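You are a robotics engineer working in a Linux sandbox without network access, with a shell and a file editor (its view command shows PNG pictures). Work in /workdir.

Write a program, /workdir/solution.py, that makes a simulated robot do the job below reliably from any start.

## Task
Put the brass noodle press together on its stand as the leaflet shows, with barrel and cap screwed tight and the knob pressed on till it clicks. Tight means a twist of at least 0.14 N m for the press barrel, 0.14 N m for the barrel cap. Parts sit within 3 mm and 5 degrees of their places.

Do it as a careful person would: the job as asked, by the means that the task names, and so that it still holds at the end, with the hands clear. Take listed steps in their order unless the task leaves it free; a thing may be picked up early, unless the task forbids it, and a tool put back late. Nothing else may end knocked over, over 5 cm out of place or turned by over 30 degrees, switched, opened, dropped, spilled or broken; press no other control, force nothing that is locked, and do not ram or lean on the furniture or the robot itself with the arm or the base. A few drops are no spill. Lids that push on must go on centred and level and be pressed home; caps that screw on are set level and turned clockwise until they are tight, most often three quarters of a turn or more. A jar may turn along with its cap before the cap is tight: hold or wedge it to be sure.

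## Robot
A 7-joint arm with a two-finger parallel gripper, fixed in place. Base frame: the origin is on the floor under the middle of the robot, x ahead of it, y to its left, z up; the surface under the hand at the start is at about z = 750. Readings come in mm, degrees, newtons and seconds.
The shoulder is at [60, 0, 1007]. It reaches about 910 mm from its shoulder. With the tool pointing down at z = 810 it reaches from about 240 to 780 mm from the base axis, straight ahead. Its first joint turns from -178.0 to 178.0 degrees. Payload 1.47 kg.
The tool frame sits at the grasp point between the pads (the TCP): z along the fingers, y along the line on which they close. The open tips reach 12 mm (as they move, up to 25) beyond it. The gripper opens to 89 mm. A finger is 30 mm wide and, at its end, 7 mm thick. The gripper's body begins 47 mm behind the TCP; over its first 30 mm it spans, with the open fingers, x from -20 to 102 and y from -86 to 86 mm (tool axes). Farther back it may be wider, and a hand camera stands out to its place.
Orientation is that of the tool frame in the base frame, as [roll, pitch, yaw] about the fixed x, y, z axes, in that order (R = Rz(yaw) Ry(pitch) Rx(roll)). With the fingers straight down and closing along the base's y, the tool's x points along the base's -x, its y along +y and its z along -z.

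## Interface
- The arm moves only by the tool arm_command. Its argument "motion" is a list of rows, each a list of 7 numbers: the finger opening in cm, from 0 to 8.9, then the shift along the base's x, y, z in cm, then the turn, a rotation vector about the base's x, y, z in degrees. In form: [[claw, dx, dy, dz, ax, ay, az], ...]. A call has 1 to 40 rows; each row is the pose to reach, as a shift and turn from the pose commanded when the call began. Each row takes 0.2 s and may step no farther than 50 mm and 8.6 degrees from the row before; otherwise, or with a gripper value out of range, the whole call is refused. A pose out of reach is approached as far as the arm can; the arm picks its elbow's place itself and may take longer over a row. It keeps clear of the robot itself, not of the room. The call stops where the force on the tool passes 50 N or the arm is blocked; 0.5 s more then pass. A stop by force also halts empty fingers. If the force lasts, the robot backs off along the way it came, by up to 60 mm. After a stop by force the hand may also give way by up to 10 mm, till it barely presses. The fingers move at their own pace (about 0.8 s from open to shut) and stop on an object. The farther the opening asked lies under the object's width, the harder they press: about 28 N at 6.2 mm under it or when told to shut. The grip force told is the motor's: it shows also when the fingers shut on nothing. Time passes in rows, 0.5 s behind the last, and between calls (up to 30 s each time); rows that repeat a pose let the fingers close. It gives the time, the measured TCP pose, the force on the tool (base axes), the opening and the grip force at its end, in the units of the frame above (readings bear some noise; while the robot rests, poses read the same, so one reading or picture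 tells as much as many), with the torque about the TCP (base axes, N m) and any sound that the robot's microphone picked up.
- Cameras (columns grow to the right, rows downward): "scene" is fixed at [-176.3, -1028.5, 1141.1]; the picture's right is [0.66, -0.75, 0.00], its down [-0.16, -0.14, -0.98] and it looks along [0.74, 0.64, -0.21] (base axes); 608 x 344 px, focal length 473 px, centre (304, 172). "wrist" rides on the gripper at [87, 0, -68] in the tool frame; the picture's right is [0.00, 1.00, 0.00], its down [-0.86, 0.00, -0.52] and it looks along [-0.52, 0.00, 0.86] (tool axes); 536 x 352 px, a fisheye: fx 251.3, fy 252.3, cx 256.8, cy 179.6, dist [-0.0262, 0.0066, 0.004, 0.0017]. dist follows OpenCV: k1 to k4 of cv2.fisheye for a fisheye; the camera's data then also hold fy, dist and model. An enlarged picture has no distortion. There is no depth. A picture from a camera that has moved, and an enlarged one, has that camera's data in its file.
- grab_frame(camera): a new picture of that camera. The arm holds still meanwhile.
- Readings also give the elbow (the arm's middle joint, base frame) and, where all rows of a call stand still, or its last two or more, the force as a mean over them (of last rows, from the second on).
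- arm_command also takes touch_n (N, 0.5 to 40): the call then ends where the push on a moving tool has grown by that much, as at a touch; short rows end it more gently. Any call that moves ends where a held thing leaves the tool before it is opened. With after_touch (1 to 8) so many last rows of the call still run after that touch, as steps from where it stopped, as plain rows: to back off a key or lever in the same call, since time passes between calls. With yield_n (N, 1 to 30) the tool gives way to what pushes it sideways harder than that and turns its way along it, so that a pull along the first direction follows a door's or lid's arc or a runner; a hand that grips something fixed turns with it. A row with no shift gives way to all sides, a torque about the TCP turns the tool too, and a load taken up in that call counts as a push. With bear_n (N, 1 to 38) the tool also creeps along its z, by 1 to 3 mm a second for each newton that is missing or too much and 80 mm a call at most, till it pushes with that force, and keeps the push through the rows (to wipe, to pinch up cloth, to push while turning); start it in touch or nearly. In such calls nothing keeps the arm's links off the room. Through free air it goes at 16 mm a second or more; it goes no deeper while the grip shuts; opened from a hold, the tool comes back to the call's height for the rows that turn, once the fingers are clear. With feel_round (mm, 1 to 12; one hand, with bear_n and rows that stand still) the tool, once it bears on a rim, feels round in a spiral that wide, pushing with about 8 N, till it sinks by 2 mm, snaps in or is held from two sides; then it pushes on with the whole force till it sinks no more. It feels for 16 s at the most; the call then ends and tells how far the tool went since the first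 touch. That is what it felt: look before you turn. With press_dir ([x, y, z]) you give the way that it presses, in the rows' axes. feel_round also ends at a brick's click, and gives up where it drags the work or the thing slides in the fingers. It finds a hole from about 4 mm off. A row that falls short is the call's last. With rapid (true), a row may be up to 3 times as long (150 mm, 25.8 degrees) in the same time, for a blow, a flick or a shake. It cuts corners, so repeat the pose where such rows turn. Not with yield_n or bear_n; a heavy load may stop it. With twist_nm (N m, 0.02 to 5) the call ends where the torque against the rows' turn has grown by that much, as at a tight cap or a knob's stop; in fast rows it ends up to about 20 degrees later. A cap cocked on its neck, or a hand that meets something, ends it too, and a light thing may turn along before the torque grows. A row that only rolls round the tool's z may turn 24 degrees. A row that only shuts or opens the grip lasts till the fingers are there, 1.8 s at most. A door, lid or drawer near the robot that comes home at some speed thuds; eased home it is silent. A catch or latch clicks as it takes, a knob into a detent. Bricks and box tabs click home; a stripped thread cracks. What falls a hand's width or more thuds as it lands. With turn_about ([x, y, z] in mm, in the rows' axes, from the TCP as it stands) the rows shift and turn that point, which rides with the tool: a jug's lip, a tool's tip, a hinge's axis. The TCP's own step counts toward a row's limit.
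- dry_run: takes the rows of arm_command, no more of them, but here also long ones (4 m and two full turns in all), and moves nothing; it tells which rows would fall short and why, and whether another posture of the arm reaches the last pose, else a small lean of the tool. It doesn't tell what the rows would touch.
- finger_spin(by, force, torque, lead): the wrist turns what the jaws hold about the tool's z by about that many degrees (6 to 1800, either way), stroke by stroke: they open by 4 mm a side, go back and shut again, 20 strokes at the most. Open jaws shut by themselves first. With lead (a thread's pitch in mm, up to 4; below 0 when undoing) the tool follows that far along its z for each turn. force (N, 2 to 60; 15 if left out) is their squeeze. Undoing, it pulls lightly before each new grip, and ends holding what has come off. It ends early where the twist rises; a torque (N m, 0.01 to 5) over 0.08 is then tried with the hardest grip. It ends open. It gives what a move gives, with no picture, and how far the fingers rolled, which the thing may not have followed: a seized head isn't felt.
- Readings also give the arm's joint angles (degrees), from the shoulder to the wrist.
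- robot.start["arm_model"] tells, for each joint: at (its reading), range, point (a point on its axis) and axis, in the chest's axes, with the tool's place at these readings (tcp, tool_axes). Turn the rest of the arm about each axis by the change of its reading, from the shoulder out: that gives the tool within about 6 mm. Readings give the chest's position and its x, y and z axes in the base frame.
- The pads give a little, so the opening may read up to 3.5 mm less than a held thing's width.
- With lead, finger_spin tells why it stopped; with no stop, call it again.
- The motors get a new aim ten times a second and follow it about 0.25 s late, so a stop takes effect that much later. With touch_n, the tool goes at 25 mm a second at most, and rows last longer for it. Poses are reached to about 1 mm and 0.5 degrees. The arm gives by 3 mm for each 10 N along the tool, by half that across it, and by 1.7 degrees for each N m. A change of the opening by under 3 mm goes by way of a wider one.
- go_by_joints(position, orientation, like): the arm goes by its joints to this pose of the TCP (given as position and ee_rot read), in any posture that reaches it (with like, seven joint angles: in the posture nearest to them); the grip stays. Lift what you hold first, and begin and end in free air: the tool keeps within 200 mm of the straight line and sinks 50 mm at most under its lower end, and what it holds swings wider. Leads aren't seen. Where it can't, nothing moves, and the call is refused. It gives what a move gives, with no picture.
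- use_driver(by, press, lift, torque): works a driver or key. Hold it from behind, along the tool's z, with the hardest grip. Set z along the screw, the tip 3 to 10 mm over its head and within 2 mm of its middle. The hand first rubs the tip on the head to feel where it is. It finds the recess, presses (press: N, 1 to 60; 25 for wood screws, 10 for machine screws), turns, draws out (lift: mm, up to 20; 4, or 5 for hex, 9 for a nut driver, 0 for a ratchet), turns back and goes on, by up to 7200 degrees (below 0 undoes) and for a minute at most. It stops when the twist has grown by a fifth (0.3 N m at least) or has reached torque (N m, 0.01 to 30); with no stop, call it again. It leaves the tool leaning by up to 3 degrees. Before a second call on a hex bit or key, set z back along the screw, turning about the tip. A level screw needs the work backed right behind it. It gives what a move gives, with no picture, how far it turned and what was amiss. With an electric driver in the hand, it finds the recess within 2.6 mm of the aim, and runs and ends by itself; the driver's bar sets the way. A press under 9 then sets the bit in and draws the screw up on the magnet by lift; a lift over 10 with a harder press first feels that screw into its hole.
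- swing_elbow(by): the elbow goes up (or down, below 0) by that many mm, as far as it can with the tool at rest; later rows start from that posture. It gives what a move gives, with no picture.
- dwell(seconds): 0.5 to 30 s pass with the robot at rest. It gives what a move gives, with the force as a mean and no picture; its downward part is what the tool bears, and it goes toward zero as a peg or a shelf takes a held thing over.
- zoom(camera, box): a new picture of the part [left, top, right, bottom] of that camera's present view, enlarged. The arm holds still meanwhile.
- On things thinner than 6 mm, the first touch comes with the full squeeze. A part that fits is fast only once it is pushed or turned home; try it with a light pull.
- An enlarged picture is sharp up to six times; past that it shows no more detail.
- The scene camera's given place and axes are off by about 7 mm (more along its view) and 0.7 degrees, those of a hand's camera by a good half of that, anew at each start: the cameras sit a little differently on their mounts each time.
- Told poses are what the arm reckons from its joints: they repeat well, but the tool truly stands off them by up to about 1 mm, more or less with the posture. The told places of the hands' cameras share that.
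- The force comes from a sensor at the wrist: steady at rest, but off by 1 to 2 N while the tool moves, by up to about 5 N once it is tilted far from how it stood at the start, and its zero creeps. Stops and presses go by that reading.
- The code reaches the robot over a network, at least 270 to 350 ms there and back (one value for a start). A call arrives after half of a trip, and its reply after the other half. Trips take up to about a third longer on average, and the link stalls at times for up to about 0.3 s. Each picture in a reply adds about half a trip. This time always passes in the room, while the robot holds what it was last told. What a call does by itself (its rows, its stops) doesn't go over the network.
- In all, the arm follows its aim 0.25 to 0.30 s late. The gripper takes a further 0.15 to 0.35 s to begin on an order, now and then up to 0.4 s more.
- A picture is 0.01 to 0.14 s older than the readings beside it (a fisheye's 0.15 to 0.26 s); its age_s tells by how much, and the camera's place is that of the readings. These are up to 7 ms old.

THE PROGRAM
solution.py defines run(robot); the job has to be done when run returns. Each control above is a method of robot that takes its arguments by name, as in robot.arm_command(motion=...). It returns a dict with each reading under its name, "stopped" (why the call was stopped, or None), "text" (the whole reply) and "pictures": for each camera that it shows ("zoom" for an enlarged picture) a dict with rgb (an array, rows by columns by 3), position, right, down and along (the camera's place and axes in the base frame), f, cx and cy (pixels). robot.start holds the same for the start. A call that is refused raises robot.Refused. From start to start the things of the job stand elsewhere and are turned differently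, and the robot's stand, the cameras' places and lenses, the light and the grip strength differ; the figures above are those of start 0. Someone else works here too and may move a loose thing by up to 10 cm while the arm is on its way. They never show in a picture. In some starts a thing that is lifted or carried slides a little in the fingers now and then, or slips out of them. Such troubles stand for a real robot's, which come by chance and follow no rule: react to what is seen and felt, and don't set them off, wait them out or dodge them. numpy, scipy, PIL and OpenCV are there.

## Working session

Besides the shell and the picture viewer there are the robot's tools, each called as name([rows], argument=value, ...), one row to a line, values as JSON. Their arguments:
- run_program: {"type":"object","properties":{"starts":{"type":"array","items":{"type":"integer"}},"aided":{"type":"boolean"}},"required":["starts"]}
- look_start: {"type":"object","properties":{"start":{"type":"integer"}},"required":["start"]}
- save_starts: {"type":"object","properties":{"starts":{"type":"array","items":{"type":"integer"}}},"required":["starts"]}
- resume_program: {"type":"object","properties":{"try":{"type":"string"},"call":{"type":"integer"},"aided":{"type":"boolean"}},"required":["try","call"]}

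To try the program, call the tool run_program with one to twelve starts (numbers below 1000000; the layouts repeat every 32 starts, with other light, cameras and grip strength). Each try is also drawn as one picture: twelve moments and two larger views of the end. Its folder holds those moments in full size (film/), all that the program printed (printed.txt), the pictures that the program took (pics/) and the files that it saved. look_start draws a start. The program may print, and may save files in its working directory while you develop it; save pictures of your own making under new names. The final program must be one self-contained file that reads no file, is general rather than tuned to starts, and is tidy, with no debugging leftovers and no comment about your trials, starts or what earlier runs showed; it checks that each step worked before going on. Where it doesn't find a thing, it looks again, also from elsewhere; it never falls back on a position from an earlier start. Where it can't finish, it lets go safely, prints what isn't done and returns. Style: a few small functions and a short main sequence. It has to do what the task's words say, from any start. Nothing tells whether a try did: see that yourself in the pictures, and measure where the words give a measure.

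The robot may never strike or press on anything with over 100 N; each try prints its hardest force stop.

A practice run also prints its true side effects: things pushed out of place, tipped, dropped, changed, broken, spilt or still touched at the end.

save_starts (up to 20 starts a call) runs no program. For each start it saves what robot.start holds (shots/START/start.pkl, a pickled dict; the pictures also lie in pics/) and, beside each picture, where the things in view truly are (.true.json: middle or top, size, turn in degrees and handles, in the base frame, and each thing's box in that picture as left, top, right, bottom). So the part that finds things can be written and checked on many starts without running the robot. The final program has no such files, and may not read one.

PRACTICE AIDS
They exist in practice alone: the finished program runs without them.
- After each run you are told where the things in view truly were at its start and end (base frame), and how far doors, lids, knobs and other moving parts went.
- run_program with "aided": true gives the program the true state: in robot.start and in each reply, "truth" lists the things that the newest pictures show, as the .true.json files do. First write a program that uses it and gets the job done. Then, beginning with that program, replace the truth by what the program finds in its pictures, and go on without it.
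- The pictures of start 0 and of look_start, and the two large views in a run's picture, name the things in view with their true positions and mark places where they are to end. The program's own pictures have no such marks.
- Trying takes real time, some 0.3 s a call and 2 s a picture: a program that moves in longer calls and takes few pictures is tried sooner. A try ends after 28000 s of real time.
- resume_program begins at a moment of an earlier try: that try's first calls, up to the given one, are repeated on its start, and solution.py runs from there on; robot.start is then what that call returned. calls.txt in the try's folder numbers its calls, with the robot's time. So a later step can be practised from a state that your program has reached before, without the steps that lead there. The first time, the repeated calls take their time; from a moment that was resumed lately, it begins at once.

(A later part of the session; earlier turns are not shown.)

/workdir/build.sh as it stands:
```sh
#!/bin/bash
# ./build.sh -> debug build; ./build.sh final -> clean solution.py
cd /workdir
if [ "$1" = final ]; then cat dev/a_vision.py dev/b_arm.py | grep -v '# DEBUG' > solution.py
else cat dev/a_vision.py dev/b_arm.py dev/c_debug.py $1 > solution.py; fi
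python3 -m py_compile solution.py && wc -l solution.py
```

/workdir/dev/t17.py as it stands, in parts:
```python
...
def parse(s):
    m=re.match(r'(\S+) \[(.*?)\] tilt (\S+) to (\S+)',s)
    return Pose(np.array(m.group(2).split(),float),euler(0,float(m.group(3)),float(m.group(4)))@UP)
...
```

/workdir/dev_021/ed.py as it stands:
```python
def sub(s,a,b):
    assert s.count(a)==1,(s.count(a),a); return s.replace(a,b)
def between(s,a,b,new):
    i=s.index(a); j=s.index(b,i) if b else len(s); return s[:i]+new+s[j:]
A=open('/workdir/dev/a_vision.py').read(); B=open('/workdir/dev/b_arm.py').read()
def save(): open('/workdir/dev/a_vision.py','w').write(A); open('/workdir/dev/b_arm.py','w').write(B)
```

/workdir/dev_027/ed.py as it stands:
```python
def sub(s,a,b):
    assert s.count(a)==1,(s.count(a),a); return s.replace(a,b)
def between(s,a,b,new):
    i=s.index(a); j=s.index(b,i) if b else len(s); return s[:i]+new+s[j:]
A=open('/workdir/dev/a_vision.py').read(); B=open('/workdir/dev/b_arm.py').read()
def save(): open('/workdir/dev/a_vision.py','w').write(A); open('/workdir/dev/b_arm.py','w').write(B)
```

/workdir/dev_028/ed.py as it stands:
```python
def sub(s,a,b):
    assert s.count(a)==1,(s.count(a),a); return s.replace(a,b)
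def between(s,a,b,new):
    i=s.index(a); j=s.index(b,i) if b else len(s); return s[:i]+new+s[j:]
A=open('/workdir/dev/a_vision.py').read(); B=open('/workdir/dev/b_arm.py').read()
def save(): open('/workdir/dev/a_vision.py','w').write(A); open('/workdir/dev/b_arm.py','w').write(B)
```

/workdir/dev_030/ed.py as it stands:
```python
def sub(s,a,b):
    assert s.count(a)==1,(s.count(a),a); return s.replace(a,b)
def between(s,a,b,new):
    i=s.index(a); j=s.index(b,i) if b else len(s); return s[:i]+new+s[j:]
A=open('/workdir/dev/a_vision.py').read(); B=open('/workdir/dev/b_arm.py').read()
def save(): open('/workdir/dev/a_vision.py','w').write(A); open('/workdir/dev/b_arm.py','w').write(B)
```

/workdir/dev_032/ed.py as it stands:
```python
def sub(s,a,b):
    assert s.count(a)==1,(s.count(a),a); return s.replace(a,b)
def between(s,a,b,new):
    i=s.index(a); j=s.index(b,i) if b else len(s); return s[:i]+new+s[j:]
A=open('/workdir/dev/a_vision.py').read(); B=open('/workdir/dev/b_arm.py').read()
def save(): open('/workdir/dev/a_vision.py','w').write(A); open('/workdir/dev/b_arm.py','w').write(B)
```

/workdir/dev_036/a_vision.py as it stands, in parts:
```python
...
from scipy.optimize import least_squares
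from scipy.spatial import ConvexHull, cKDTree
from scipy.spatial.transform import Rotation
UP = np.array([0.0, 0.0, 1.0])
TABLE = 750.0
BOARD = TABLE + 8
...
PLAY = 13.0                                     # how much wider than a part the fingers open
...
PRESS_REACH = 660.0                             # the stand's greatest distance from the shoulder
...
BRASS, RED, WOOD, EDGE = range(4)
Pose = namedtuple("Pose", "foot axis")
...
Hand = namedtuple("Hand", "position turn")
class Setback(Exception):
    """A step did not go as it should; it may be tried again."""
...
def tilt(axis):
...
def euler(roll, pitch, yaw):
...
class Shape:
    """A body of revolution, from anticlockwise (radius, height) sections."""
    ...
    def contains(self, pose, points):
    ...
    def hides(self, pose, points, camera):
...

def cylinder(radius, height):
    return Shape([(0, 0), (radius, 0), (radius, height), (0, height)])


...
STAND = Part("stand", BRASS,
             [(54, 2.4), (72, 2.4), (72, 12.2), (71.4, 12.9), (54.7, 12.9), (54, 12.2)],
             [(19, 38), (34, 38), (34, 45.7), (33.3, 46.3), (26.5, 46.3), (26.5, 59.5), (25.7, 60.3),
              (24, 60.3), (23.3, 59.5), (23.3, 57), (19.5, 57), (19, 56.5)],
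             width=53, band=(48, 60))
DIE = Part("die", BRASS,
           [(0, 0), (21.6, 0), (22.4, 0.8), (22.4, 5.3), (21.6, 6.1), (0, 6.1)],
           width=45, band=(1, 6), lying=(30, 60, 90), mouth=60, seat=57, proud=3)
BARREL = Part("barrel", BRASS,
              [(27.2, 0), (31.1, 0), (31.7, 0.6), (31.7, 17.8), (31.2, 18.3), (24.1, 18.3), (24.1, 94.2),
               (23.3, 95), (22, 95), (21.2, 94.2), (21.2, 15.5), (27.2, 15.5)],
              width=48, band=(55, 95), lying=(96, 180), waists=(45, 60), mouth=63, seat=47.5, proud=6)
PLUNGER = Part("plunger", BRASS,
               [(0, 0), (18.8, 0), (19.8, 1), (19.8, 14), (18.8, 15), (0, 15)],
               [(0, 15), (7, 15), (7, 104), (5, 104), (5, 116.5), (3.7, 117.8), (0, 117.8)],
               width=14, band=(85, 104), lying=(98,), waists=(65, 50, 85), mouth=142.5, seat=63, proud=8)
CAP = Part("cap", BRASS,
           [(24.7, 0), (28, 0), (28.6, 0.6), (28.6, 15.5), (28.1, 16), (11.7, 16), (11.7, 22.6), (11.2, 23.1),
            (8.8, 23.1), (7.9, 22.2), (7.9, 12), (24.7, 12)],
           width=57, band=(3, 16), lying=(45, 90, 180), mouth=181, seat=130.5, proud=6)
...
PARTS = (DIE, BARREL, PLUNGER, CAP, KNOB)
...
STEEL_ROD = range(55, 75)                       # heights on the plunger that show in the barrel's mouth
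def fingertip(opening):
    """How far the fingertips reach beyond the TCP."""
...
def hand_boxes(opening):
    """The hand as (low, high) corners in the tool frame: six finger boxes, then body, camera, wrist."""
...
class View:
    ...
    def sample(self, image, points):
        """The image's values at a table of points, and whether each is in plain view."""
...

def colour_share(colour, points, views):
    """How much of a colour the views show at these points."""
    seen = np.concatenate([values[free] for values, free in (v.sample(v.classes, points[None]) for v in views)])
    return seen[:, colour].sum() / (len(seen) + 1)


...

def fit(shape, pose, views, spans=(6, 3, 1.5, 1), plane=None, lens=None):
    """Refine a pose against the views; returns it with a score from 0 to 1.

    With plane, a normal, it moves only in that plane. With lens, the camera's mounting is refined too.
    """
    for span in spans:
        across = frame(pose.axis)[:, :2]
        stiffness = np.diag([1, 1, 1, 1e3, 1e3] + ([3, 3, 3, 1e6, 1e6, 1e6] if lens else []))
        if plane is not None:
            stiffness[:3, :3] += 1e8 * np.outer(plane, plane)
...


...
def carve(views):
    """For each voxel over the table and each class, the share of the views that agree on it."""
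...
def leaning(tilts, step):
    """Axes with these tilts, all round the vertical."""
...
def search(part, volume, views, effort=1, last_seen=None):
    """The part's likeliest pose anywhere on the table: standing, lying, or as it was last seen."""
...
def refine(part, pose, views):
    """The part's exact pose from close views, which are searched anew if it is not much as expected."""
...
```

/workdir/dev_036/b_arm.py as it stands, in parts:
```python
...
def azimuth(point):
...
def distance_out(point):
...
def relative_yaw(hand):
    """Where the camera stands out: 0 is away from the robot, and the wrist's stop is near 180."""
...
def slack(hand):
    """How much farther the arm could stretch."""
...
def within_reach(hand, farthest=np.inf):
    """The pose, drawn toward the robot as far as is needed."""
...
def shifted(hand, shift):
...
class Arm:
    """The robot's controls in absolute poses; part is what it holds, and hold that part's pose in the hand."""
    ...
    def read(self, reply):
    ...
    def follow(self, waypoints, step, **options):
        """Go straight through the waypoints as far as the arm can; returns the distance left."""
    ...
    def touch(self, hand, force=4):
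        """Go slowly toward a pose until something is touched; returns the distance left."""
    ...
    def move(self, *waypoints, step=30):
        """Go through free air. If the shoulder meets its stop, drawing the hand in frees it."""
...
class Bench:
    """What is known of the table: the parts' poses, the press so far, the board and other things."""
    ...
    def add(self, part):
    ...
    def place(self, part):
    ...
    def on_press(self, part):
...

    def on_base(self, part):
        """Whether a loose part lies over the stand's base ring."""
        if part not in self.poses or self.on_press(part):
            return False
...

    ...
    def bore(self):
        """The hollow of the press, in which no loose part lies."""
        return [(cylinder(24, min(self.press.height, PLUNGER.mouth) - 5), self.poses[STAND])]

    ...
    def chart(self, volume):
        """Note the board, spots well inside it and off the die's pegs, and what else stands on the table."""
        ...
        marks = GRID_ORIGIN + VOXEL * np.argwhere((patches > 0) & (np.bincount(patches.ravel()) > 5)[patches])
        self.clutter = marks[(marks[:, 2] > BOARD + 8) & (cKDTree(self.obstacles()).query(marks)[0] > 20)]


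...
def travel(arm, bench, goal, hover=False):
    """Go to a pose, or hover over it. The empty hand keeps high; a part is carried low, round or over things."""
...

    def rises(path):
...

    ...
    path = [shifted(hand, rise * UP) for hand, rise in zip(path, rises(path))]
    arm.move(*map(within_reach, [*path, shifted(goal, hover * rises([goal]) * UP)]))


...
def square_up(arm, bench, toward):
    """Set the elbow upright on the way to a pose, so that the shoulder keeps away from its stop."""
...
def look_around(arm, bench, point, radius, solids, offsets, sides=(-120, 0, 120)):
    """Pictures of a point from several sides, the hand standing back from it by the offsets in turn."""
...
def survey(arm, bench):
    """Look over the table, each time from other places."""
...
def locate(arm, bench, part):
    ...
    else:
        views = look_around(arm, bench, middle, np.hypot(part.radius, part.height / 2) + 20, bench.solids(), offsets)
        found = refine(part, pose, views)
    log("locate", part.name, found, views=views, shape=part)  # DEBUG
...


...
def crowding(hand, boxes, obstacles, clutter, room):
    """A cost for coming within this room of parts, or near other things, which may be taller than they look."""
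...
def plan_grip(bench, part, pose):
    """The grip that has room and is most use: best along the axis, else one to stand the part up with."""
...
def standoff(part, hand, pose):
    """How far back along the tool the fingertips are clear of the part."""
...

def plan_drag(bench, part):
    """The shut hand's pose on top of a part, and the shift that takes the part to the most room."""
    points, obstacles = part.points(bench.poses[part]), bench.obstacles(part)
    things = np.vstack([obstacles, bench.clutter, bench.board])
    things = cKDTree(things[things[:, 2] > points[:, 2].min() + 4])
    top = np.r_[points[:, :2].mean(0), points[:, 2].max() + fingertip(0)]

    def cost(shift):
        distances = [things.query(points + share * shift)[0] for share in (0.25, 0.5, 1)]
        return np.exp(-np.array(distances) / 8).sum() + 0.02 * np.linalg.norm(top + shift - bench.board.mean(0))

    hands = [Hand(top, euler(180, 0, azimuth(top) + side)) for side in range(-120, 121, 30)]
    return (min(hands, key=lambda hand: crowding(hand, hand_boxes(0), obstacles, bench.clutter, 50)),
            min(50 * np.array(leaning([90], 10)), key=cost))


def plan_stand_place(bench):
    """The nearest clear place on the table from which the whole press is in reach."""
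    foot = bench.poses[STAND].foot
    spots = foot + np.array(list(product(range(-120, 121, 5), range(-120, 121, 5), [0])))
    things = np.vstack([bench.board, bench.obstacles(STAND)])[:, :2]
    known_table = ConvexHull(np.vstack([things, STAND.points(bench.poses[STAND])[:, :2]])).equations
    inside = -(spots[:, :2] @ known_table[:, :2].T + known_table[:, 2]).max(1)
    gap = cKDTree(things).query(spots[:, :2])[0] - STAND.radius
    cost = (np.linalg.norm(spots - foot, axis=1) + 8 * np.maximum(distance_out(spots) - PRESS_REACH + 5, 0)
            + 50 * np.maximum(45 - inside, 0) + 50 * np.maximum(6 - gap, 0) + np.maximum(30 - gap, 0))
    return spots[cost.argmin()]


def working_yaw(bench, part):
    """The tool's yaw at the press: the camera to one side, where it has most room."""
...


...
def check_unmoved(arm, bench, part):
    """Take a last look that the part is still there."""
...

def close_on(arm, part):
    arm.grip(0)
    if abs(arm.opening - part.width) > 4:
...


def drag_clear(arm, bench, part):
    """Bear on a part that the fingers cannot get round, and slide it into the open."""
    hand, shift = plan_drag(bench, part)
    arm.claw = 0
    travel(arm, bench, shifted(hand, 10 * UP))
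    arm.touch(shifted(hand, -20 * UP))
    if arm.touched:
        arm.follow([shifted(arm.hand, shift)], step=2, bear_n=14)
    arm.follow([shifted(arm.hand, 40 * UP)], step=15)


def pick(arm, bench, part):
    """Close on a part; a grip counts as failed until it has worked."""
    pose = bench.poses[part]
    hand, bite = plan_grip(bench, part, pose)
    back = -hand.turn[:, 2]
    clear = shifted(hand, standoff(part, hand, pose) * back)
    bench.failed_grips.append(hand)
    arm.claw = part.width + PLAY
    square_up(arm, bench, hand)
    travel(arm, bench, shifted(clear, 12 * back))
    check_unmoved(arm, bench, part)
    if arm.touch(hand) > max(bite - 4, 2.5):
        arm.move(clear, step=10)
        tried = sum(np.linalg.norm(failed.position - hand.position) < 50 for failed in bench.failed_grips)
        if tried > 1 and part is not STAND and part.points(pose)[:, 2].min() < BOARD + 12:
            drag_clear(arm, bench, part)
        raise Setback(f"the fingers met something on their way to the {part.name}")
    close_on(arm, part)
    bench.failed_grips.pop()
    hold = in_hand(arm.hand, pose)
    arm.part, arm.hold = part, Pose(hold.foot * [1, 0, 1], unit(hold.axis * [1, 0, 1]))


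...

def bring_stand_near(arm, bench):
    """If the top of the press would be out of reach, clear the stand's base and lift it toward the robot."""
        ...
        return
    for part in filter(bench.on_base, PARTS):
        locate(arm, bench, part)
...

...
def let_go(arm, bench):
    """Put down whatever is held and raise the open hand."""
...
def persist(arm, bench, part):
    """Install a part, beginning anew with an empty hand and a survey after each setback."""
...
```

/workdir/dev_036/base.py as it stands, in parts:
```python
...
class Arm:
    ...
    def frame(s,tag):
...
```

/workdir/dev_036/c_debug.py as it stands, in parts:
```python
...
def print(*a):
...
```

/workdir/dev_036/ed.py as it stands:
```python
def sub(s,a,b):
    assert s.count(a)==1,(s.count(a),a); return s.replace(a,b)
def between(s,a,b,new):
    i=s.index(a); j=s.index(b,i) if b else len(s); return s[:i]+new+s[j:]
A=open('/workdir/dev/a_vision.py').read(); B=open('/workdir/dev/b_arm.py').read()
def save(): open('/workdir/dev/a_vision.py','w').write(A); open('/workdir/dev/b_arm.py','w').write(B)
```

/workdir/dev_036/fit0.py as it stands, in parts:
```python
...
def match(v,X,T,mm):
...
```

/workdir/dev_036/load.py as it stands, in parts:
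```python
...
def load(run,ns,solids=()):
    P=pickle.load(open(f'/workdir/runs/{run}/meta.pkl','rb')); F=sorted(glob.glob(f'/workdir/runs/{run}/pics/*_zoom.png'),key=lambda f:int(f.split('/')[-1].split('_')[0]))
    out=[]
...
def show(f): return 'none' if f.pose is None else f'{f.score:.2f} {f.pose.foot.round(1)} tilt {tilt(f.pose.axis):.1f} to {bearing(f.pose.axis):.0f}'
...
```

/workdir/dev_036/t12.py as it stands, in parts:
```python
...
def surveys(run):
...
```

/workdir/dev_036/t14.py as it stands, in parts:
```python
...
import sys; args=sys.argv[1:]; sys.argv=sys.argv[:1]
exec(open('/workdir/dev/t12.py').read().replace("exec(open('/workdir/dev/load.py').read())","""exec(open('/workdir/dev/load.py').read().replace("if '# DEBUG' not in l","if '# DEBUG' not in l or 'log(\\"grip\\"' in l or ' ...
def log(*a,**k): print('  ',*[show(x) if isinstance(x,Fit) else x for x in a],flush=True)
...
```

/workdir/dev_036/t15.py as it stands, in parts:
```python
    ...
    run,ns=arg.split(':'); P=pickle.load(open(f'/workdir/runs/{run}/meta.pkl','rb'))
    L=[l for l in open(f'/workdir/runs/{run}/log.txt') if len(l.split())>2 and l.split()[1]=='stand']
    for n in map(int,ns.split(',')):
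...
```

```bash
cd /workdir && python3 - <<'EOF'
exec(open('dev/ed.py').read())
A=between(A,'def colour_share(','def fit(shape','''def colour_share(colour, points, views, solids=()):
    """How much of a colour the views show at these points, where none of the solids is before or behind them."""
    seen = []
    for view in views:
        values, free = view.sample(view.classes, points[None])
        for (solid, where), eye in product(solids, (view.eye, 2 * points - view.eye)):
            free &= ~solid.hides(where, points, eye)
        seen += list(values[free][:, colour])
    return sum(seen) / (len(seen) + 1)


def plausibility(shape, pose, views):
    """About 1 where the shape neither sinks into anything nor floats, and shows its colours or its holes."""
    body = pose.foot + (shape.probe[0] - 2 * shape.probe[1]) @ frame(pose.axis).T
    bottom, underside = np.percentile(shape.points(pose)[:, 2], [0, 3])     # an end may dip over the table's edge
    solids = [(solid, where) for solid, where in views[0].solids if solid is not shape]
    if underside < TABLE - 4 or any(solid.contains(where, body).mean() > 0.12 for solid, where in solids):
        return 0.0
    raised = bottom > BOARD + 15
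    press = [(solid, where) for solid, where in solids[:1] if np.hypot(*(pose.foot - where.foot)[:2]) < 90]
    if raised and solids and not press:
        return 0.0
    coloured = min(2 * colour_share(shape.colour, body, views, press if shape in (BARREL, CAP) else ()), 1.0)
    if shape is DIE:                                    # on the stand, two views must show the holes
        holes = min(sorted(len(view.holes(pose)) for view in views)[-2 if raised else -1:])
        return np.clip(holes / 12 - 0.6, 0.1 * coloured, 1)
    if shape is PLUNGER and tilt(pose.axis) > 60:       # a lying rod looks grey, and its edges are faint
        return 1.3 * coloured * (1 - colour_share(WOOD, pose.foot + np.outer(STEEL_ROD, pose.axis), views))
    return coloured


''')
A=sub(A,'''def cylinder(radius, height):
    return Shape([(0, 0), (radius, 0), (radius, height), (0, height)])''','''def cylinder(radius, top, bottom=0):
    return Shape([(0, bottom), (radius, bottom), (radius, top), (0, top)])''')
B=sub(B,'''        """The hollow of the press, in which no loose part lies."""
        return [(cylinder(24, min(self.press.height, PLUNGER.mouth) - 5), self.poses[STAND])]''',
'''        """The hollow of the press, in which no loose part lies but for the die at its very bottom."""
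        return [(cylinder(24, min(self.press.height, PLUNGER.mouth) - 5, DIE.height + 4), self.poses[STAND])]''')
B=sub(B,'''    def on_base(self, part):
        """Whether a loose part lies over the stand's base ring."""
        if part not in self.poses or self.on_press(part):''','''    def under_stand(self, part):
        return part in self.poses and np.linalg.norm(self.poses[part].foot - self.poses[STAND].foot) < 36

    def on_base(self, part):
        """Whether a loose part lies over the stand's base ring."""
        if part not in self.poses or self.on_press(part) or self.under_stand(part):''')
B=sub(B,'''        self.clutter = marks[(marks[:, 2] > BOARD + 8) & (cKDTree(self.obstacles()).query(marks)[0] > 20)]''',
'''        marks = marks[(marks[:, 2] > BOARD + 8) & (distance_out(marks) > distance_out(self.board).min(initial=450))]
        self.clutter = marks[cKDTree(self.obstacles()).query(marks)[0] > 20]''')
B=sub(B,'''    arm.move(*map(within_reach, [*path, shifted(goal, hover * rises([goal]) * UP)]))
''','''    above = shifted(goal, rises([goal]) * UP)
    arm.move(*map(within_reach, [*path, above]))
    if not hover and arm.follow([within_reach(goal)], 10, touch_n=8) > 10:
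        raise Setback("the hand met something on its way down")
''')
B=sub(B,'''    if not hover and arm.follow(''','''    if above.position[2] > goal.position[2] + 2 and not hover and arm.follow(''')
B=between(B,'def plan_drag(','def plan_stand_place(','''def plan_drag(bench, part):
    """The shut hand's pose on top of a part, and the shift that takes the part into reach and to the most room."""
    points, obstacles = part.points(bench.poses[part]), bench.obstacles(part)
    things = np.vstack([obstacles, bench.clutter, bench.board])
    things = cKDTree(things[things[:, 2] > points[:, 2].min() + 4])
    top = np.r_[points[:, :2].mean(0), points[:, 2].max()]

    def hand_cost(hand):
        return (crowding(hand, hand_boxes(0), obstacles, bench.clutter, 50)
                + tilt(-hand.turn[:, 2]) + 20 * max(5 - slack(hand), 0))

    def shift_cost(shift):
        distances = np.array([things.query(points + share * shift)[0] for share in (0.25, 0.5, 1)])
        return (np.exp(-distances / 8).sum() + 0.02 * np.linalg.norm(top + shift - bench.board.mean(0))
                + max(distance_out(top + shift) - PRESS_REACH, 0))

    turns = [euler(0, -lean, azimuth(top)) @ euler(180, 0, side)
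             for lean, side in product(range(0, 41, 10), range(-120, 121, 30))]
    return (min((Hand(top - fingertip(0) * turn[:, 2], turn) for turn in turns), key=hand_cost),
            min(50 * np.array(leaning([90], 10)), key=shift_cost))


''')
B=between(B,'def drag_clear(','    close_on(arm, part)\n    bench.failed_grips.pop()','''def drag_clear(arm, bench, part):
    """Bear on a part that the fingers cannot get round, and slide it into the open."""
    hand, shift = plan_drag(bench, part)
    log("drag", hand.position.round(), round(tilt(-hand.turn[:, 2])), round(relative_yaw(hand)), shift.round())  # DEBUG
    bench.failed_grips.clear()
    arm.claw = 0
    square_up(arm, bench, hand)
    travel(arm, bench, shifted(hand, 20 * UP))
    arm.touch(shifted(hand, -20 * UP))
    if arm.touched:
        arm.follow([shifted(arm.hand, shift)], 2.5, bear_n=14, press_dir=[0, 0, -1])
    arm.follow([shifted(arm.hand, 40 * UP)], 15)


def pick(arm, bench, part):
    """Close on a part; a grip counts as failed until it has worked."""
    pose = bench.poses[part]
    hand, bite = plan_grip(bench, part, pose)
    tried = sum(np.linalg.norm(failed.position - hand.position) < 50 for failed in bench.failed_grips)
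    if (tried > 1 or slack(hand) < 0) and part is not STAND and part.points(pose)[:, 2].min() < BOARD + 5:
        drag_clear(arm, bench, part)
        raise Setback(f"the {part.name} lay where it could not be gripped")
    back = -hand.turn[:, 2]
    clear = shifted(hand, standoff(part, hand, pose) * back)
    bench.failed_grips.append(hand)
    arm.claw = part.width + PLAY
    square_up(arm, bench, hand)
    travel(arm, bench, shifted(clear, 12 * back))
    check_unmoved(arm, bench, part)
    if arm.touch(hand) > max(bite - 4, 2.5):
        arm.move(clear, step=10)
        raise Setback(f"the fingers met something on their way to the {part.name}")
''')
B=between(B,'def bring_stand_near(','    for part in filter(bench.on_base','''def place_stand(arm, bench):
    """If the top of the press would be out of reach, or the die lies under it, lift the stand to a better place."""
    foot = bench.poses[STAND].foot
    if BARREL in bench.mounted or bench.on_press(BARREL):
        return
    if distance_out(foot) <= PRESS_REACH and not bench.under_stand(DIE):
        return
''')
B=sub(B,"            bring_stand_near(arm, bench)","            place_stand(arm, bench)")
save()
EOF
sed -n '/^def travel/,/^def overhead/p' dev/b_arm.py
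cat > dev/t18.py <<'EOF'
# ghosts: refit with the assembled press
exec(open('/workdir/dev/load.py').read())
import re,time
for arg in sys.argv[1:]:
    run,ns=arg.split(':'); P=pickle.load(open(f'/workdir/runs/{run}/meta.pkl','rb'))
    L=[l for l in open(f'/workdir/runs/{run}/log.txt') if len(l.split())>2 and l.split()[1]=='stand']
    for n in map(int,ns.split(',')):
        st=[l for l in L if float(l.split()[0])<=P[n]['t']][-1]; b=Bench(); b.poses[STAND]=Pose(np.array(re.search(r'\[(.*?)\]',st).group(1).split(),float),UP)
        part=next(p for p in PARTS if p.name==P[n]['part'])
        for p in PARTS[:PARTS.index(part)]: b.poses[p]=None; b.add(p)
        V=load(run,[n,n+1,n+2],b.solids()); t=time.time(); pose=Pose(*P[n]['pose'])
        print(run,n,part.name,'plaus %.2f'%plausibility(part,pose,V),show(refine(part,pose,V)),'took',round(time.time()-t),flush=True)
EOF
python3 dev/t18.py 036_start248:123,144,161,178,198,215 > /tmp/a.txt 2>&1 & python3 dev/t14.py 036_start236:1,2 036_start250:2 > /tmp/b.txt 2>&1; wait; cat /tmp/a.txt /tmp/b.txt
```

```text
def travel(arm, bench, goal, hover=False):
    """Go to a pose, or hover over it. The empty hand keeps high; a part is carried low, round or over things."""
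    body = np.vstack(lattice(hand_boxes(arm.part.width if arm.part else 30), (3, 3, 5)))
    relief, vias = np.full(GRID_SHAPE[:2], bench.skyline()), [(arm.hand.position + goal.position) / 2]
    if arm.part:
        body, relief = np.vstack([body, arm.part.points(arm.hold)]), bench.relief(arm.part)
        vias += list(bench.spots[::3])

    def rises(path):
        swept = (position + body @ turn.T for position, turn in path)
        needed = [(relief[cells(points)] - points[:, 2]).max() for points in swept]
        return np.maximum(ndimage.maximum_filter1d(needed, 3) + CLEARANCE, 0)

    path = min((way(arm, via, goal) for via in vias), key=lambda path: (rises(path) + 10).sum())
    path = [shifted(hand, rise * UP) for hand, rise in zip(path, rises(path))]
    above = shifted(goal, rises([goal]) * UP)
    arm.move(*map(within_reach, [*path, above]))
    if above.position[2] > goal.position[2] + 2 and not hover and arm.follow([within_reach(goal)], 10, touch_n=8) > 10:
        raise Setback("the hand met something on its way down")


def overhead(radius, angle, side, pitch=0):
036_start248 123 cap plaus 0.42 0.15 [ 614.1 -316.   789. ] tilt 106.2 to -95 took 15
036_start248 144 cap plaus 0.00 0.43 [ 604.1 -379.8  777.8] tilt 95.7 to 179 took 1
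036_start248 161 cap plaus 0.00 0.16 [ 590.6 -351.   814.5] tilt 97.8 to 129 took 12
036_start248 178 cap plaus 0.00 0.49 [ 585.  -391.7  761.8] tilt 30.6 to 99 took 1
036_start248 198 cap plaus 0.00 0.44 [ 590.6 -390.1  779.3] tilt 90.1 to 94 took 1
036_start248 215 cap plaus 0.71 0.19 [ 618.1 -334.2  794.2] tilt 81.1 to 179 took 13
036_start236 227.0
   survey cap 0.59 [453.9 160.8 758.6] tilt 1.5 to 122
   survey plunger 0.54 [538.2 161.7 760.3] tilt 0.4 to 69
   survey barrel 0.48 [ 461.5 -120.8  753.2] tilt 9.1 to -94
   survey knob 0.42 [619.8 234.1 760.2] tilt 67.0 to 80
   survey die 0.52 [ 604.6 -238.8  752.2] tilt 6.7 to 175
   took 40
   grip die cost 493 bite 2.5 yaw -66 slant 0 rest 0
      at [ 602. -239.  777.] abs yaw -90 board gap 123.0
   grip die cost 495 bite 2.5 yaw 24 slant 0 rest 0
      at [ 602. -239.  777.] abs yaw 0 board gap 78.3
   grip die cost 569 bite 2.5 yaw -21 slant 0 rest 0
      at [ 602. -239.  777.] abs yaw -45 board gap 88.3
   drag [ 604. -239.  785.] -120 [ -0. -50.   0.]
036_start236 368.0
   survey cap 0.57 [453.5 161.1 757.3] tilt 1.7 to -176
   survey plunger 0.57 [538.5 162.1 759.4] tilt 0.1 to -171
   survey barrel 0.54 [ 461.2 -121.   755.9] tilt 8.4 to -93
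   survey knob 0.46 [619.9 234.7 759.8] tilt 67.4 to 78
   survey die 0.57 [ 604.4 -238.7  750.7] tilt 3.5 to 142
   took 45
   grip die cost 493 bite 2.5 yaw -66 slant 0 rest 0
      at [ 604. -239.  775.] abs yaw 270 board gap 127.4
   grip die cost 495 bite 2.5 yaw 24 slant 0 rest 0
      at [ 604. -239.  775.] abs yaw 0 board gap 82.7
   grip die cost 569 bite 2.5 yaw -21 slant 0 rest 0
      at [ 604. -239.  775.] abs yaw -45 board gap 88.5
   drag [ 604. -239.  781.] -120 [ -0. -50.   0.]
036_start250 441.0
   survey plunger 0.50 [506.2 225.7 759.2] tilt 0.5 to -152
   survey cap 0.49 [625.2 137.3 759.1] tilt 3.7 to -17
   survey barrel 0.47 [ 840.4 -129.2  781.8] tilt 96.3 to -118
   survey knob 0.44 [654.3 342.2 783.7] tilt 178.7 to -148
   took 26
   grip barrel cost 655 bite 8.1 yaw -104 slant -61 rest 0
      at [ 808. -189.  788.] abs yaw 242 board gap 123.0
   grip barrel cost 694 bite 20 yaw -106 slant -81 rest 0
      at [ 819. -169.  780.] abs yaw 242 board gap 100.4
   grip barrel cost 814 bite 10 yaw -104 slant -81 rest 0
      at [ 811. -185.  788.] abs yaw 242 board gap 113.8
   drag [ 812. -166.  836.] 58 [-17.  47.   0.]
```

```bash
cd /workdir && python3 - <<'EOF'
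exec(open('dev/ed.py').read())
A=sub(A,"return sum(seen) / (len(seen) + 1)","return sum(seen) / (len(seen) + len(points) / 20)")
B=sub(B,"+ max(distance_out(top + shift) - PRESS_REACH, 0))","+ 5 * max(distance_out(top + shift) - PRESS_REACH, 0))")
B=sub(B,'''        views = look_around(arm, bench, middle, np.hypot(part.radius, part.height / 2) + 20, bench.solids(), offsets)
        found = refine(part, pose, views)''','''        radius = np.hypot(part.radius, part.height / 2) + 20
        views = look_around(arm, bench, middle, radius, bench.solids() + bench.bore(), offsets)
        found = refine(part, pose, views)''')
B=sub(B,'''    above = shifted(goal, rises([goal]) * UP)
    arm.move(*map(within_reach, [*path, above]))
    if above.position[2] > goal.position[2] + 2 and not hover and arm.follow([within_reach(goal)], 10, touch_n=8) > 10:
''','''    descent = rises([goal])[0]
    arm.move(*map(within_reach, [*path, shifted(goal, descent * UP)]))
    if descent > 2 and not hover and arm.follow([within_reach(goal)], 10, touch_n=8) > 10:
''')
save()
EOF
cat > dev/x_resume.py <<'EOF'

TRIES = 7
def _run(robot):
    r = robot.dwell(seconds=0.5); g = robot.grab_frame(camera="wrist")
    robot.start = dict(r, pictures=g["pictures"])
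    arm, bench = Arm(robot), Bench()
    k = 0 if r["time_s"] < 300 else 1 if r["time_s"] < 800 else 3
    if k: bench.poses[STAND] = Pose(np.array([578., -300, 750]), UP)
    for p in PARTS[:k]: bench.poses[p] = None; bench.add(p)
    let_go(arm, bench); survey(arm, bench)
    log('result', persist(arm, bench, PARTS[k]))
    let_go(arm, bench)
EOF
./build.sh dev/x_resume.py
python3 dev/t18.py 036_start248:144,178,198; for r in 036_start236:146 036_start250:347 036_start248:948; do awk -v t=${r#*:} '$2>=t-8 && $2<=t+8' runs/${r%:*}/calls.txt | tr '\n' ';'; echo; done; grep -h "test drop" runs/036_start250/log.txt
```

```text
1357 solution.py
036_start248 144 cap plaus 0.00 0.22 [ 604.1 -379.8  777.8] tilt 95.7 to 179 took 12
036_start248 178 cap plaus 0.00 0.14 [ 580.7 -390.4  766.9] tilt 41.7 to 61 took 12
036_start248 198 cap plaus 0.00 0.50 [ 585.6 -369.9  776.7] tilt 80.4 to -9 took 13
50 138.7 s arm_command;51 140.9 s arm_command;52 145.8 s arm_command;53 147.5 s arm_command;54 149.1 s arm_command;55 153.9 s arm_command;
130 341.2 s arm_command;131 343.1 s arm_command;132 345.9 s arm_command;133 347.5 s arm_command;134 348.5 s arm_command;135 353.4 s arm_command;
322 942.9 s arm_command;323 945.3 s arm_command;324 948.3 s arm_command;325 950.0 s arm_command;326 951.5 s arm_command;327 955.1 s arm_command;
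152 >>> Setback: test drop of the die.
346 >>> Setback: test drop of the barrel.
```

resume_program(try="036_start236", call=54)

```text
start 236: the program ran to its end; ended at 1317 s after 381 calls; force stops 0; side effects: none; picture: runs/037_start236/film.png
truly, at the start (base frame, mm): press stand middle [604.0, -271.0, 780.0], turned -156.0 degrees; noodle die middle [503.0, -40.0, 769.0], turned -90.0 degrees; plunger middle [538.0, 162.0, 817.0], turned 9.0 degrees; press barrel middle [461.0, -128.0, 802.0], turned 77.0 degrees; barrel cap middle [453.0, 161.0, 769.0], turned 126.0 degrees; wooden knob middle [623.0, 251.0, 768.0], turned -9.0 degrees
truly, at the end (base frame, mm): press stand middle [554.0, -166.0, 785.0], turned -156.0 degrees; noodle die middle [604.0, -239.0, 753.0], turned -176.0 degrees; plunger middle [538.0, 162.0, 817.0], turned 9.0 degrees; press barrel middle [460.0, -128.0, 802.0], turned 77.0 degrees; barrel cap middle [453.0, 161.0, 769.0], turned 126.0 degrees; wooden knob middle [623.0, 251.0, 768.0], turned -9.0 degrees; tumbler middle [730.0, -55.0, 796.0], turned -90.0 degrees; press board middle [558.0, 60.0, 758.0], turned -90.0 degrees; teaspoon middle [695.0, 80.0, 757.0], turned -84.0 degrees; mug middle [865.0, -75.0, 797.0], turned 110.0 degrees
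Setback: the die is not where it was.
Setback: the die is not where it was.
Setback: the die is not where it was.
Setback: the die is not where it was.
Setback: the die is not where it was.
Setback: the die is not where it was.
Setback: the die is not where it was.
```

resume_program(try="036_start250", call=134)

```text
start 250: the program ran to its end; ended at 1324 s after 321 calls; force stops 0; side effects: none; picture: runs/038_start250/film.png
truly, at the start (base frame, mm): press stand middle [569.0, -222.0, 780.0], turned -154.0 degrees; noodle die middle [553.0, 10.0, 769.0], turned -90.0 degrees; plunger middle [505.0, 226.0, 817.0], turned 48.0 degrees; press barrel middle [665.0, -40.0, 805.0], turned -103.0 degrees; barrel cap middle [625.0, 138.0, 769.0], turned 16.0 degrees; wooden knob middle [653.0, 343.0, 767.0], turned -24.0 degrees; press board middle [608.0, 110.0, 758.0], turned -90.0 degrees; tumbler middle [780.0, -5.0, 796.0], turned -90.0 degrees; teaspoon middle [745.0, 130.0, 757.0], turned -84.0 degrees
truly, at the end (base frame, mm): press stand middle [569.0, -222.0, 780.0], turned -154.0 degrees; plunger middle [505.0, 226.0, 817.0], turned 48.0 degrees; press barrel middle [569.0, -222.0, 845.0], turned 150.0 degrees; barrel cap middle [625.0, 138.0, 769.0], turned 16.0 degrees; wooden knob middle [653.0, 343.0, 767.0], turned -24.0 degrees; tumbler middle [780.0, -5.0, 796.0], turned -90.0 degrees; press board middle [608.0, 110.0, 758.0], turned -90.0 degrees; leaflet middle [896.0, -413.0, 883.0], turned -96.0 degrees; teaspoon middle [745.0, 130.0, 757.0], turned -84.0 degrees; mug middle [915.0, -25.0, 797.0], turned 110.0 degrees
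Setback: the barrel lay where it could not be gripped.
Setback: the barrel lay where it could not be gripped.
Setback: the barrel lay where it could not be gripped.
Setback: the barrel lay where it could not be gripped.
```

resume_program(try="036_start248", call=326)

```text
start 248: the program ran to its end; ended at 2030 s after 334 calls; force stops 0; side effects: sev cap on the floor; picture: runs/039_start248/film.png
truly, at the start (base frame, mm): press stand middle [586.0, -368.0, 780.0], turned -5.0 degrees; noodle die middle [503.0, -140.0, 769.0], turned -90.0 degrees; plunger middle [604.0, 26.0, 817.0], turned -42.0 degrees; press barrel middle [593.0, -188.0, 805.0], turned -22.0 degrees; barrel cap middle [440.0, 26.0, 769.0], turned -34.0 degrees; wooden knob middle [521.0, 118.0, 775.0], turned 95.0 degrees
truly, at the end (base frame, mm): press stand middle [586.0, -368.0, 780.0], turned -5.0 degrees; plunger middle [586.0, -368.0, 872.0], turned -62.0 degrees; press barrel middle [586.0, -368.0, 845.0], turned -20.0 degrees; wooden knob middle [521.0, 118.0, 775.0], turned 95.0 degrees; tumbler middle [730.0, -155.0, 796.0], turned -90.0 degrees; press board middle [558.0, -40.0, 758.0], turned -90.0 degrees; teaspoon middle [695.0, -20.0, 757.0], turned -84.0 degrees; mug middle [865.0, -175.0, 797.0], turned 110.0 degrees; leaflet middle [874.0, -559.0, 883.0], turned -92.0 degrees
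Setback: the cap is not where it was.
Setback: the cap is not where it was.
Setback: the cap is not where it was.
Setback: the cap is not where it was.
Setback: the cap is not where it was.
Setback: the cap is not where it was.
Setback: the cap is not where it was.
```

```bash
cd /workdir; grep -v "stops so far" runs/037_start236/log.txt | grep -v "survey \(cap\|knob\|plun\|barr\)" | cut -c1-200 | head -24; echo; grep -v "stops so far" runs/038_start250/log.txt | grep -v "survey \(cap\|knob\|plun\)\| stand " | cut -c1-200 | head -34; grep "locate\|survey cap" runs/039_start248/log.txt | cut -c1-100
```

```text
230 stand 0.52 [ 604.8 -270.8  750. ] tilt 0.0 to -78 [-0.74 -2.63 -3.03] [0.01 0.38 0.21]
230 survey die 0.53 [ 604.5 -239.   752.2] tilt 7.8 to 158
230 grip stand cost 12 bite 6.0 yaw -64 slant 0 rest 0
274 last look stand 0.54 [ 605.2 -271.4  750. ] tilt 0.0 to -78 #14
368 stand 0.40 [ 555.2 -165.5  750. ] tilt 0.0 to -136 [-1.52 -6.29  2.6 ] [0.01 0.52 0.11]
368 survey die 0.04 [ 835.2 -535.3  785.4] tilt 61.3 to -76
411 locate die 0.04 [ 826.  -527.6  792.7] tilt 83.0 to -104 #29
411 >>> Setback: the die is not where it was.
527 stand 0.41 [ 555.2 -165.5  750. ] tilt 0.0 to -139 [-1.15 -6.21  2.2 ] [-0.02  0.46  0.19]
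527 survey die 0.03 [ 580.  -188.9  786.6] tilt 83.7 to 161
569 locate die 0.03 [ 584.2 -193.5  787.6] tilt 112.3 to 131 #49
569 >>> Setback: the die is not where it was.
669 stand 0.41 [ 555.  -165.6  750. ] tilt 0.0 to -138 [-1.23 -6.6   2.4 ] [-0.07  0.47  0.18]
669 survey die 0.04 [ 824.5 -328.1  788.5] tilt 54.4 to 15
711 locate die 0.03 [ 824.8 -329.8  791.4] tilt 99.8 to 59 #66
711 >>> Setback: the die is not where it was.
811 stand 0.41 [ 555.1 -165.6  750. ] tilt 0.0 to -138 [-1.26 -6.61  2.55] [-0.05  0.48  0.13]
811 survey die 0.04 [ 805.6 -512.5  789.8] tilt 55.7 to 1
853 locate die 0.00 [ 808.4 -513.2  791.2] tilt 55.5 to 30 #83
853 >>> Setback: the die is not where it was.
971 stand 0.41 [ 555.1 -165.7  750. ] tilt 0.0 to -138 [-1.38 -6.42  2.19] [-0.05  0.47  0.23]
971 survey die 0.24 [ 607.2 -237.4  761.7] tilt 48.7 to -27
1014 locate die 0.00 [ 604.4 -239.1  743.7] tilt 1.4 to -74 #103
1014 >>> Setback: the die is not where it was.

428 survey barrel 0.50 [ 839.4 -127.5  785. ] tilt 98.8 to -117
469 locate barrel 0.52 [ 841.  -128.8  783.5] tilt 95.7 to -119 #14
469 grip barrel cost 661 bite 10 yaw -106 slant -61 rest 0
469 drag [ 812. -165.  838.] 20 0 [-49.   9.   0.]
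495 >>> Setback: the barrel lay where it could not be gripped.
577 survey barrel 0.46 [ 817.6 -118.2  779.3] tilt 94.0 to -115
619 locate barrel 0.44 [ 817.  -117.   783.1] tilt 95.9 to -114 #31
619 grip barrel cost 648 bite 10 yaw -101 slant -61 rest 0
619 drag [ 795. -156.  838.] 10 -30 [-49.   9.   0.]
647 >>> Setback: the barrel lay where it could not be gripped.
747 survey barrel 0.48 [ 801.3 -111.6  781.4] tilt 95.2 to -112
789 locate barrel 0.39 [ 801.  -110.5  783.1] tilt 95.6 to -110 #51
789 grip barrel cost 657 bite 10 yaw -97 slant -61 rest 0
789 drag [ 782. -150.  838.] 10 -30 [-49.   9.   0.]
816 >>> Setback: the barrel lay where it could not be gripped.
898 survey barrel 0.49 [ 786.3 -106.2  781.5] tilt 95.5 to -109
939 locate barrel 0.38 [ 785.9 -105.8  784.3] tilt 95.9 to -108 #68
939 grip barrel cost 641 bite 20 yaw -96 slant -71 rest 0
939 drag [ 768. -146.  839.] 10 -120 [-49.   9.   0.]
970 >>> Setback: the barrel lay where it could not be gripped.
1051 survey barrel 0.47 [755.9 -97.5 780.7] tilt 94.8 to -104
1092 locate barrel 0.46 [755.9 -96.7 783. ] tilt 96.2 to -103 #85
1092 grip barrel cost 137 bite 10 yaw -91 slant -66 rest 0
1114 last look barrel 0.51 [755.7 -97.1 782.2] tilt 96.2 to -103 #88
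1136 set down [648.  -8. 809.] -0.1
1154 locate barrel 0.51 [648.4   3.6 757.8] tilt 0.2 to 62 #89
1154 grip barrel cost 0 bite 20.0 yaw -60 slant 0 rest 0
1166 last look barrel 0.60 [648.4   4.1 757.8] tilt 0.0 to 63 #92
1176 press 0.52 [ 569.3 -223.1  750. ] tilt 0.0 to -33 #93
1176 hold barrel 0.51 [-0.8  0.  78.8] tilt 179.3 to -0 was [-0.3  0.  78.2] 0.51 #94
1176    taken [-0.3  0.  78.7] -0.2
1182 insert barrel proud 5.5 True
1197 press 0.45 [ 569.3 -222.3  750. ] tilt 0.0 to -37 #95
1197 locate barrel 0.55 [ 569.3 -222.3  803.1] tilt 0.0 to 146 #95
1030 survey cap 0.16 [ 615.2 -332.   778.9] tilt 102.9 to -134
1071 locate cap 0.11 [ 615.9 -329.5  785.7] tilt 103.0 to -129 #14
1180 survey cap 0.15 [ 609.7 -324.1  788.2] tilt 101.6 to 152
1222 locate cap 0.16 [ 609.2 -325.4  776.9] tilt 99.5 to 144 #31
1351 survey cap 0.16 [ 607.7 -321.4  792.1] tilt 98.1 to 175
1392 locate cap 0.20 [ 608.4 -321.6  792.1] tilt 88.4 to 175 #51
1502 survey cap 0.12 [ 574.8 -313.5  790.2] tilt 100.5 to -11
1544 locate cap 0.14 [ 572.9 -313.5  786.5] tilt 105.1 to -4 #68
1650 survey cap 0.20 [ 609.7 -323.5  784.1] tilt 107.0 to -177
1692 locate cap 0.13 [ 610.4 -331.8  778.3] tilt 95.7 to 127 #85
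1817 survey cap 0.17 [ 607.9 -321.4  792.3] tilt 98.4 to 174
1859 locate cap 0.21 [ 608.  -321.   792.4] tilt 88.7 to 175 #105
1962 survey cap 0.15 [ 609.5 -324.3  789.5] tilt 100.5 to 152
2004 locate cap 0.14 [ 608.3 -331.4  775.2] tilt 109.3 to 149 #122
```

```bash
cd /workdir && python3 - <<'EOF'
exec(open('dev/ed.py').read())
B=between(B,'def plan_stand_place(','def working_yaw(','''def plan_stand_place(bench):
    """The nearest clear place, back from the table's front edge, from which the whole press is in reach."""
    foot = bench.poses[STAND].foot
    spots = foot + np.array(list(product(range(-120, 121, 5), range(-120, 121, 5), [0])))
    things = np.vstack([bench.board, bench.obstacles(STAND)])
    front = bench.board[:, 0].min(initial=foot[0] - STAND.radius)
    gap = cKDTree(things[:, :2]).query(spots[:, :2])[0] - STAND.radius
    covered = cKDTree(bench.clutter[:, :2]).query_ball_point(spots[:, :2], STAND.radius + 10, return_length=True)
    cost = (np.linalg.norm(spots - foot, axis=1) + 8 * np.maximum(distance_out(spots) - PRESS_REACH + 5, 0) + covered
            + 50 * np.maximum(front + 60 - spots[:, 0], 0) + 50 * np.maximum(6 - gap, 0) + np.maximum(30 - gap, 0))
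    return spots[cost.argmin()]


''')
A=sub(A,"import ConvexHull, cKDTree","import cKDTree")
save()
EOF
cat > dev/t19.py <<'EOF'
import sys; args=sys.argv[1:]; sys.argv=sys.argv[:1]
exec(open('/workdir/dev/t12.py').read())
def parse(s):
    m=re.match(r'(\S+) \[(.*?)\] tilt (\S+) to (\S+)',s)
    return Pose(np.array(m.group(2).split(),float),euler(0,float(m.group(3)),float(m.group(4)))@UP)
for arg in args:
    run,k=arg.split(':'); T,b,ns,old=list(surveys(run))[int(k)]
    for p in PARTS:
        if p.name in old and old[p.name]!='none': b.poses[p]=parse(old[p.name])
    b.chart(carve(load(run,ns[1:]))); to=plan_stand_place(b)
    print(arg,b.poses[STAND].foot,'->',to,'reach',round(distance_out(to)),'front',b.board[:,0].min(),'gap',round(np.hypot(*(np.vstack([b.board,b.obstacles(STAND)])-to).T[:2]).min()-72),'clutter',round(np.hypot(*(b.clutter-to).T[:2]).min()-72))
EOF
python3 dev/t19.py 037_start236:0 028_start130:0 028_start131:0 035_start240:0 035_start245:0 032_start50:0 032_start114:0 013_start34:0 020_start66:0 020_start67:0 2>&1 | tail -12
```

```text
037_start236:0 [ 604.8 -270.8  750. ] -> [ 569.8 -335.8  750. ] reach 610 front 448.0 gap 8 clutter 12
028_start130:0 [ 680.6 -251.2  750. ] -> [ 665.6 -246.2  750. ] reach 654 front 544.0 gap 74 clutter 64
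028_start131:0 [ 663.1 -393.7  750. ] -> [ 608.1 -358.7  750. ] reach 655 front 544.0 gap 33 clutter 112
035_start240:0 [ 669.4 -285.8  750. ] -> [ 654.4 -275.8  750. ] reach 655 front 524.0 gap 108 clutter 55
035_start245:0 [ 653.  -355.3  750. ] -> [ 618.  -340.3  750. ] reach 654 front 524.0 gap 212 clutter 70
032_start50:0 [ 619.6 -445.6  750. ] -> [ 539.6 -445.6  750. ] reach 655 front 420.0 gap 29 clutter 73
032_start114:0 [ 619.3 -447.   750. ] -> [ 534.3 -447.   750. ] reach 652 front 420.0 gap 32 clutter 113
013_start34:0 [ 682.  -250.5  750. ] -> [ 667.  -245.5  750. ] reach 655 front 544.0 gap 78 clutter 50
020_start66:0 [ 680.7 -250.9  750. ] -> [ 665.7 -245.9  750. ] reach 654 front 544.0 gap 76 clutter 49
020_start67:0 [ 662.5 -394.6  750. ] -> [ 607.5 -359.6  750. ] reach 655 front 544.0 gap 33 clutter 116
```

```bash
cd /workdir && python3 -c "
import numpy as np
from scipy.spatial import cKDTree
print(cKDTree(np.zeros((0,2))).query_ball_point(np.zeros((3,2)),5,return_length=True))"; ./build.sh; rm -rf dev_040; cp -r dev dev_040
```

```text
[0 0 0]
1345 solution.py
```

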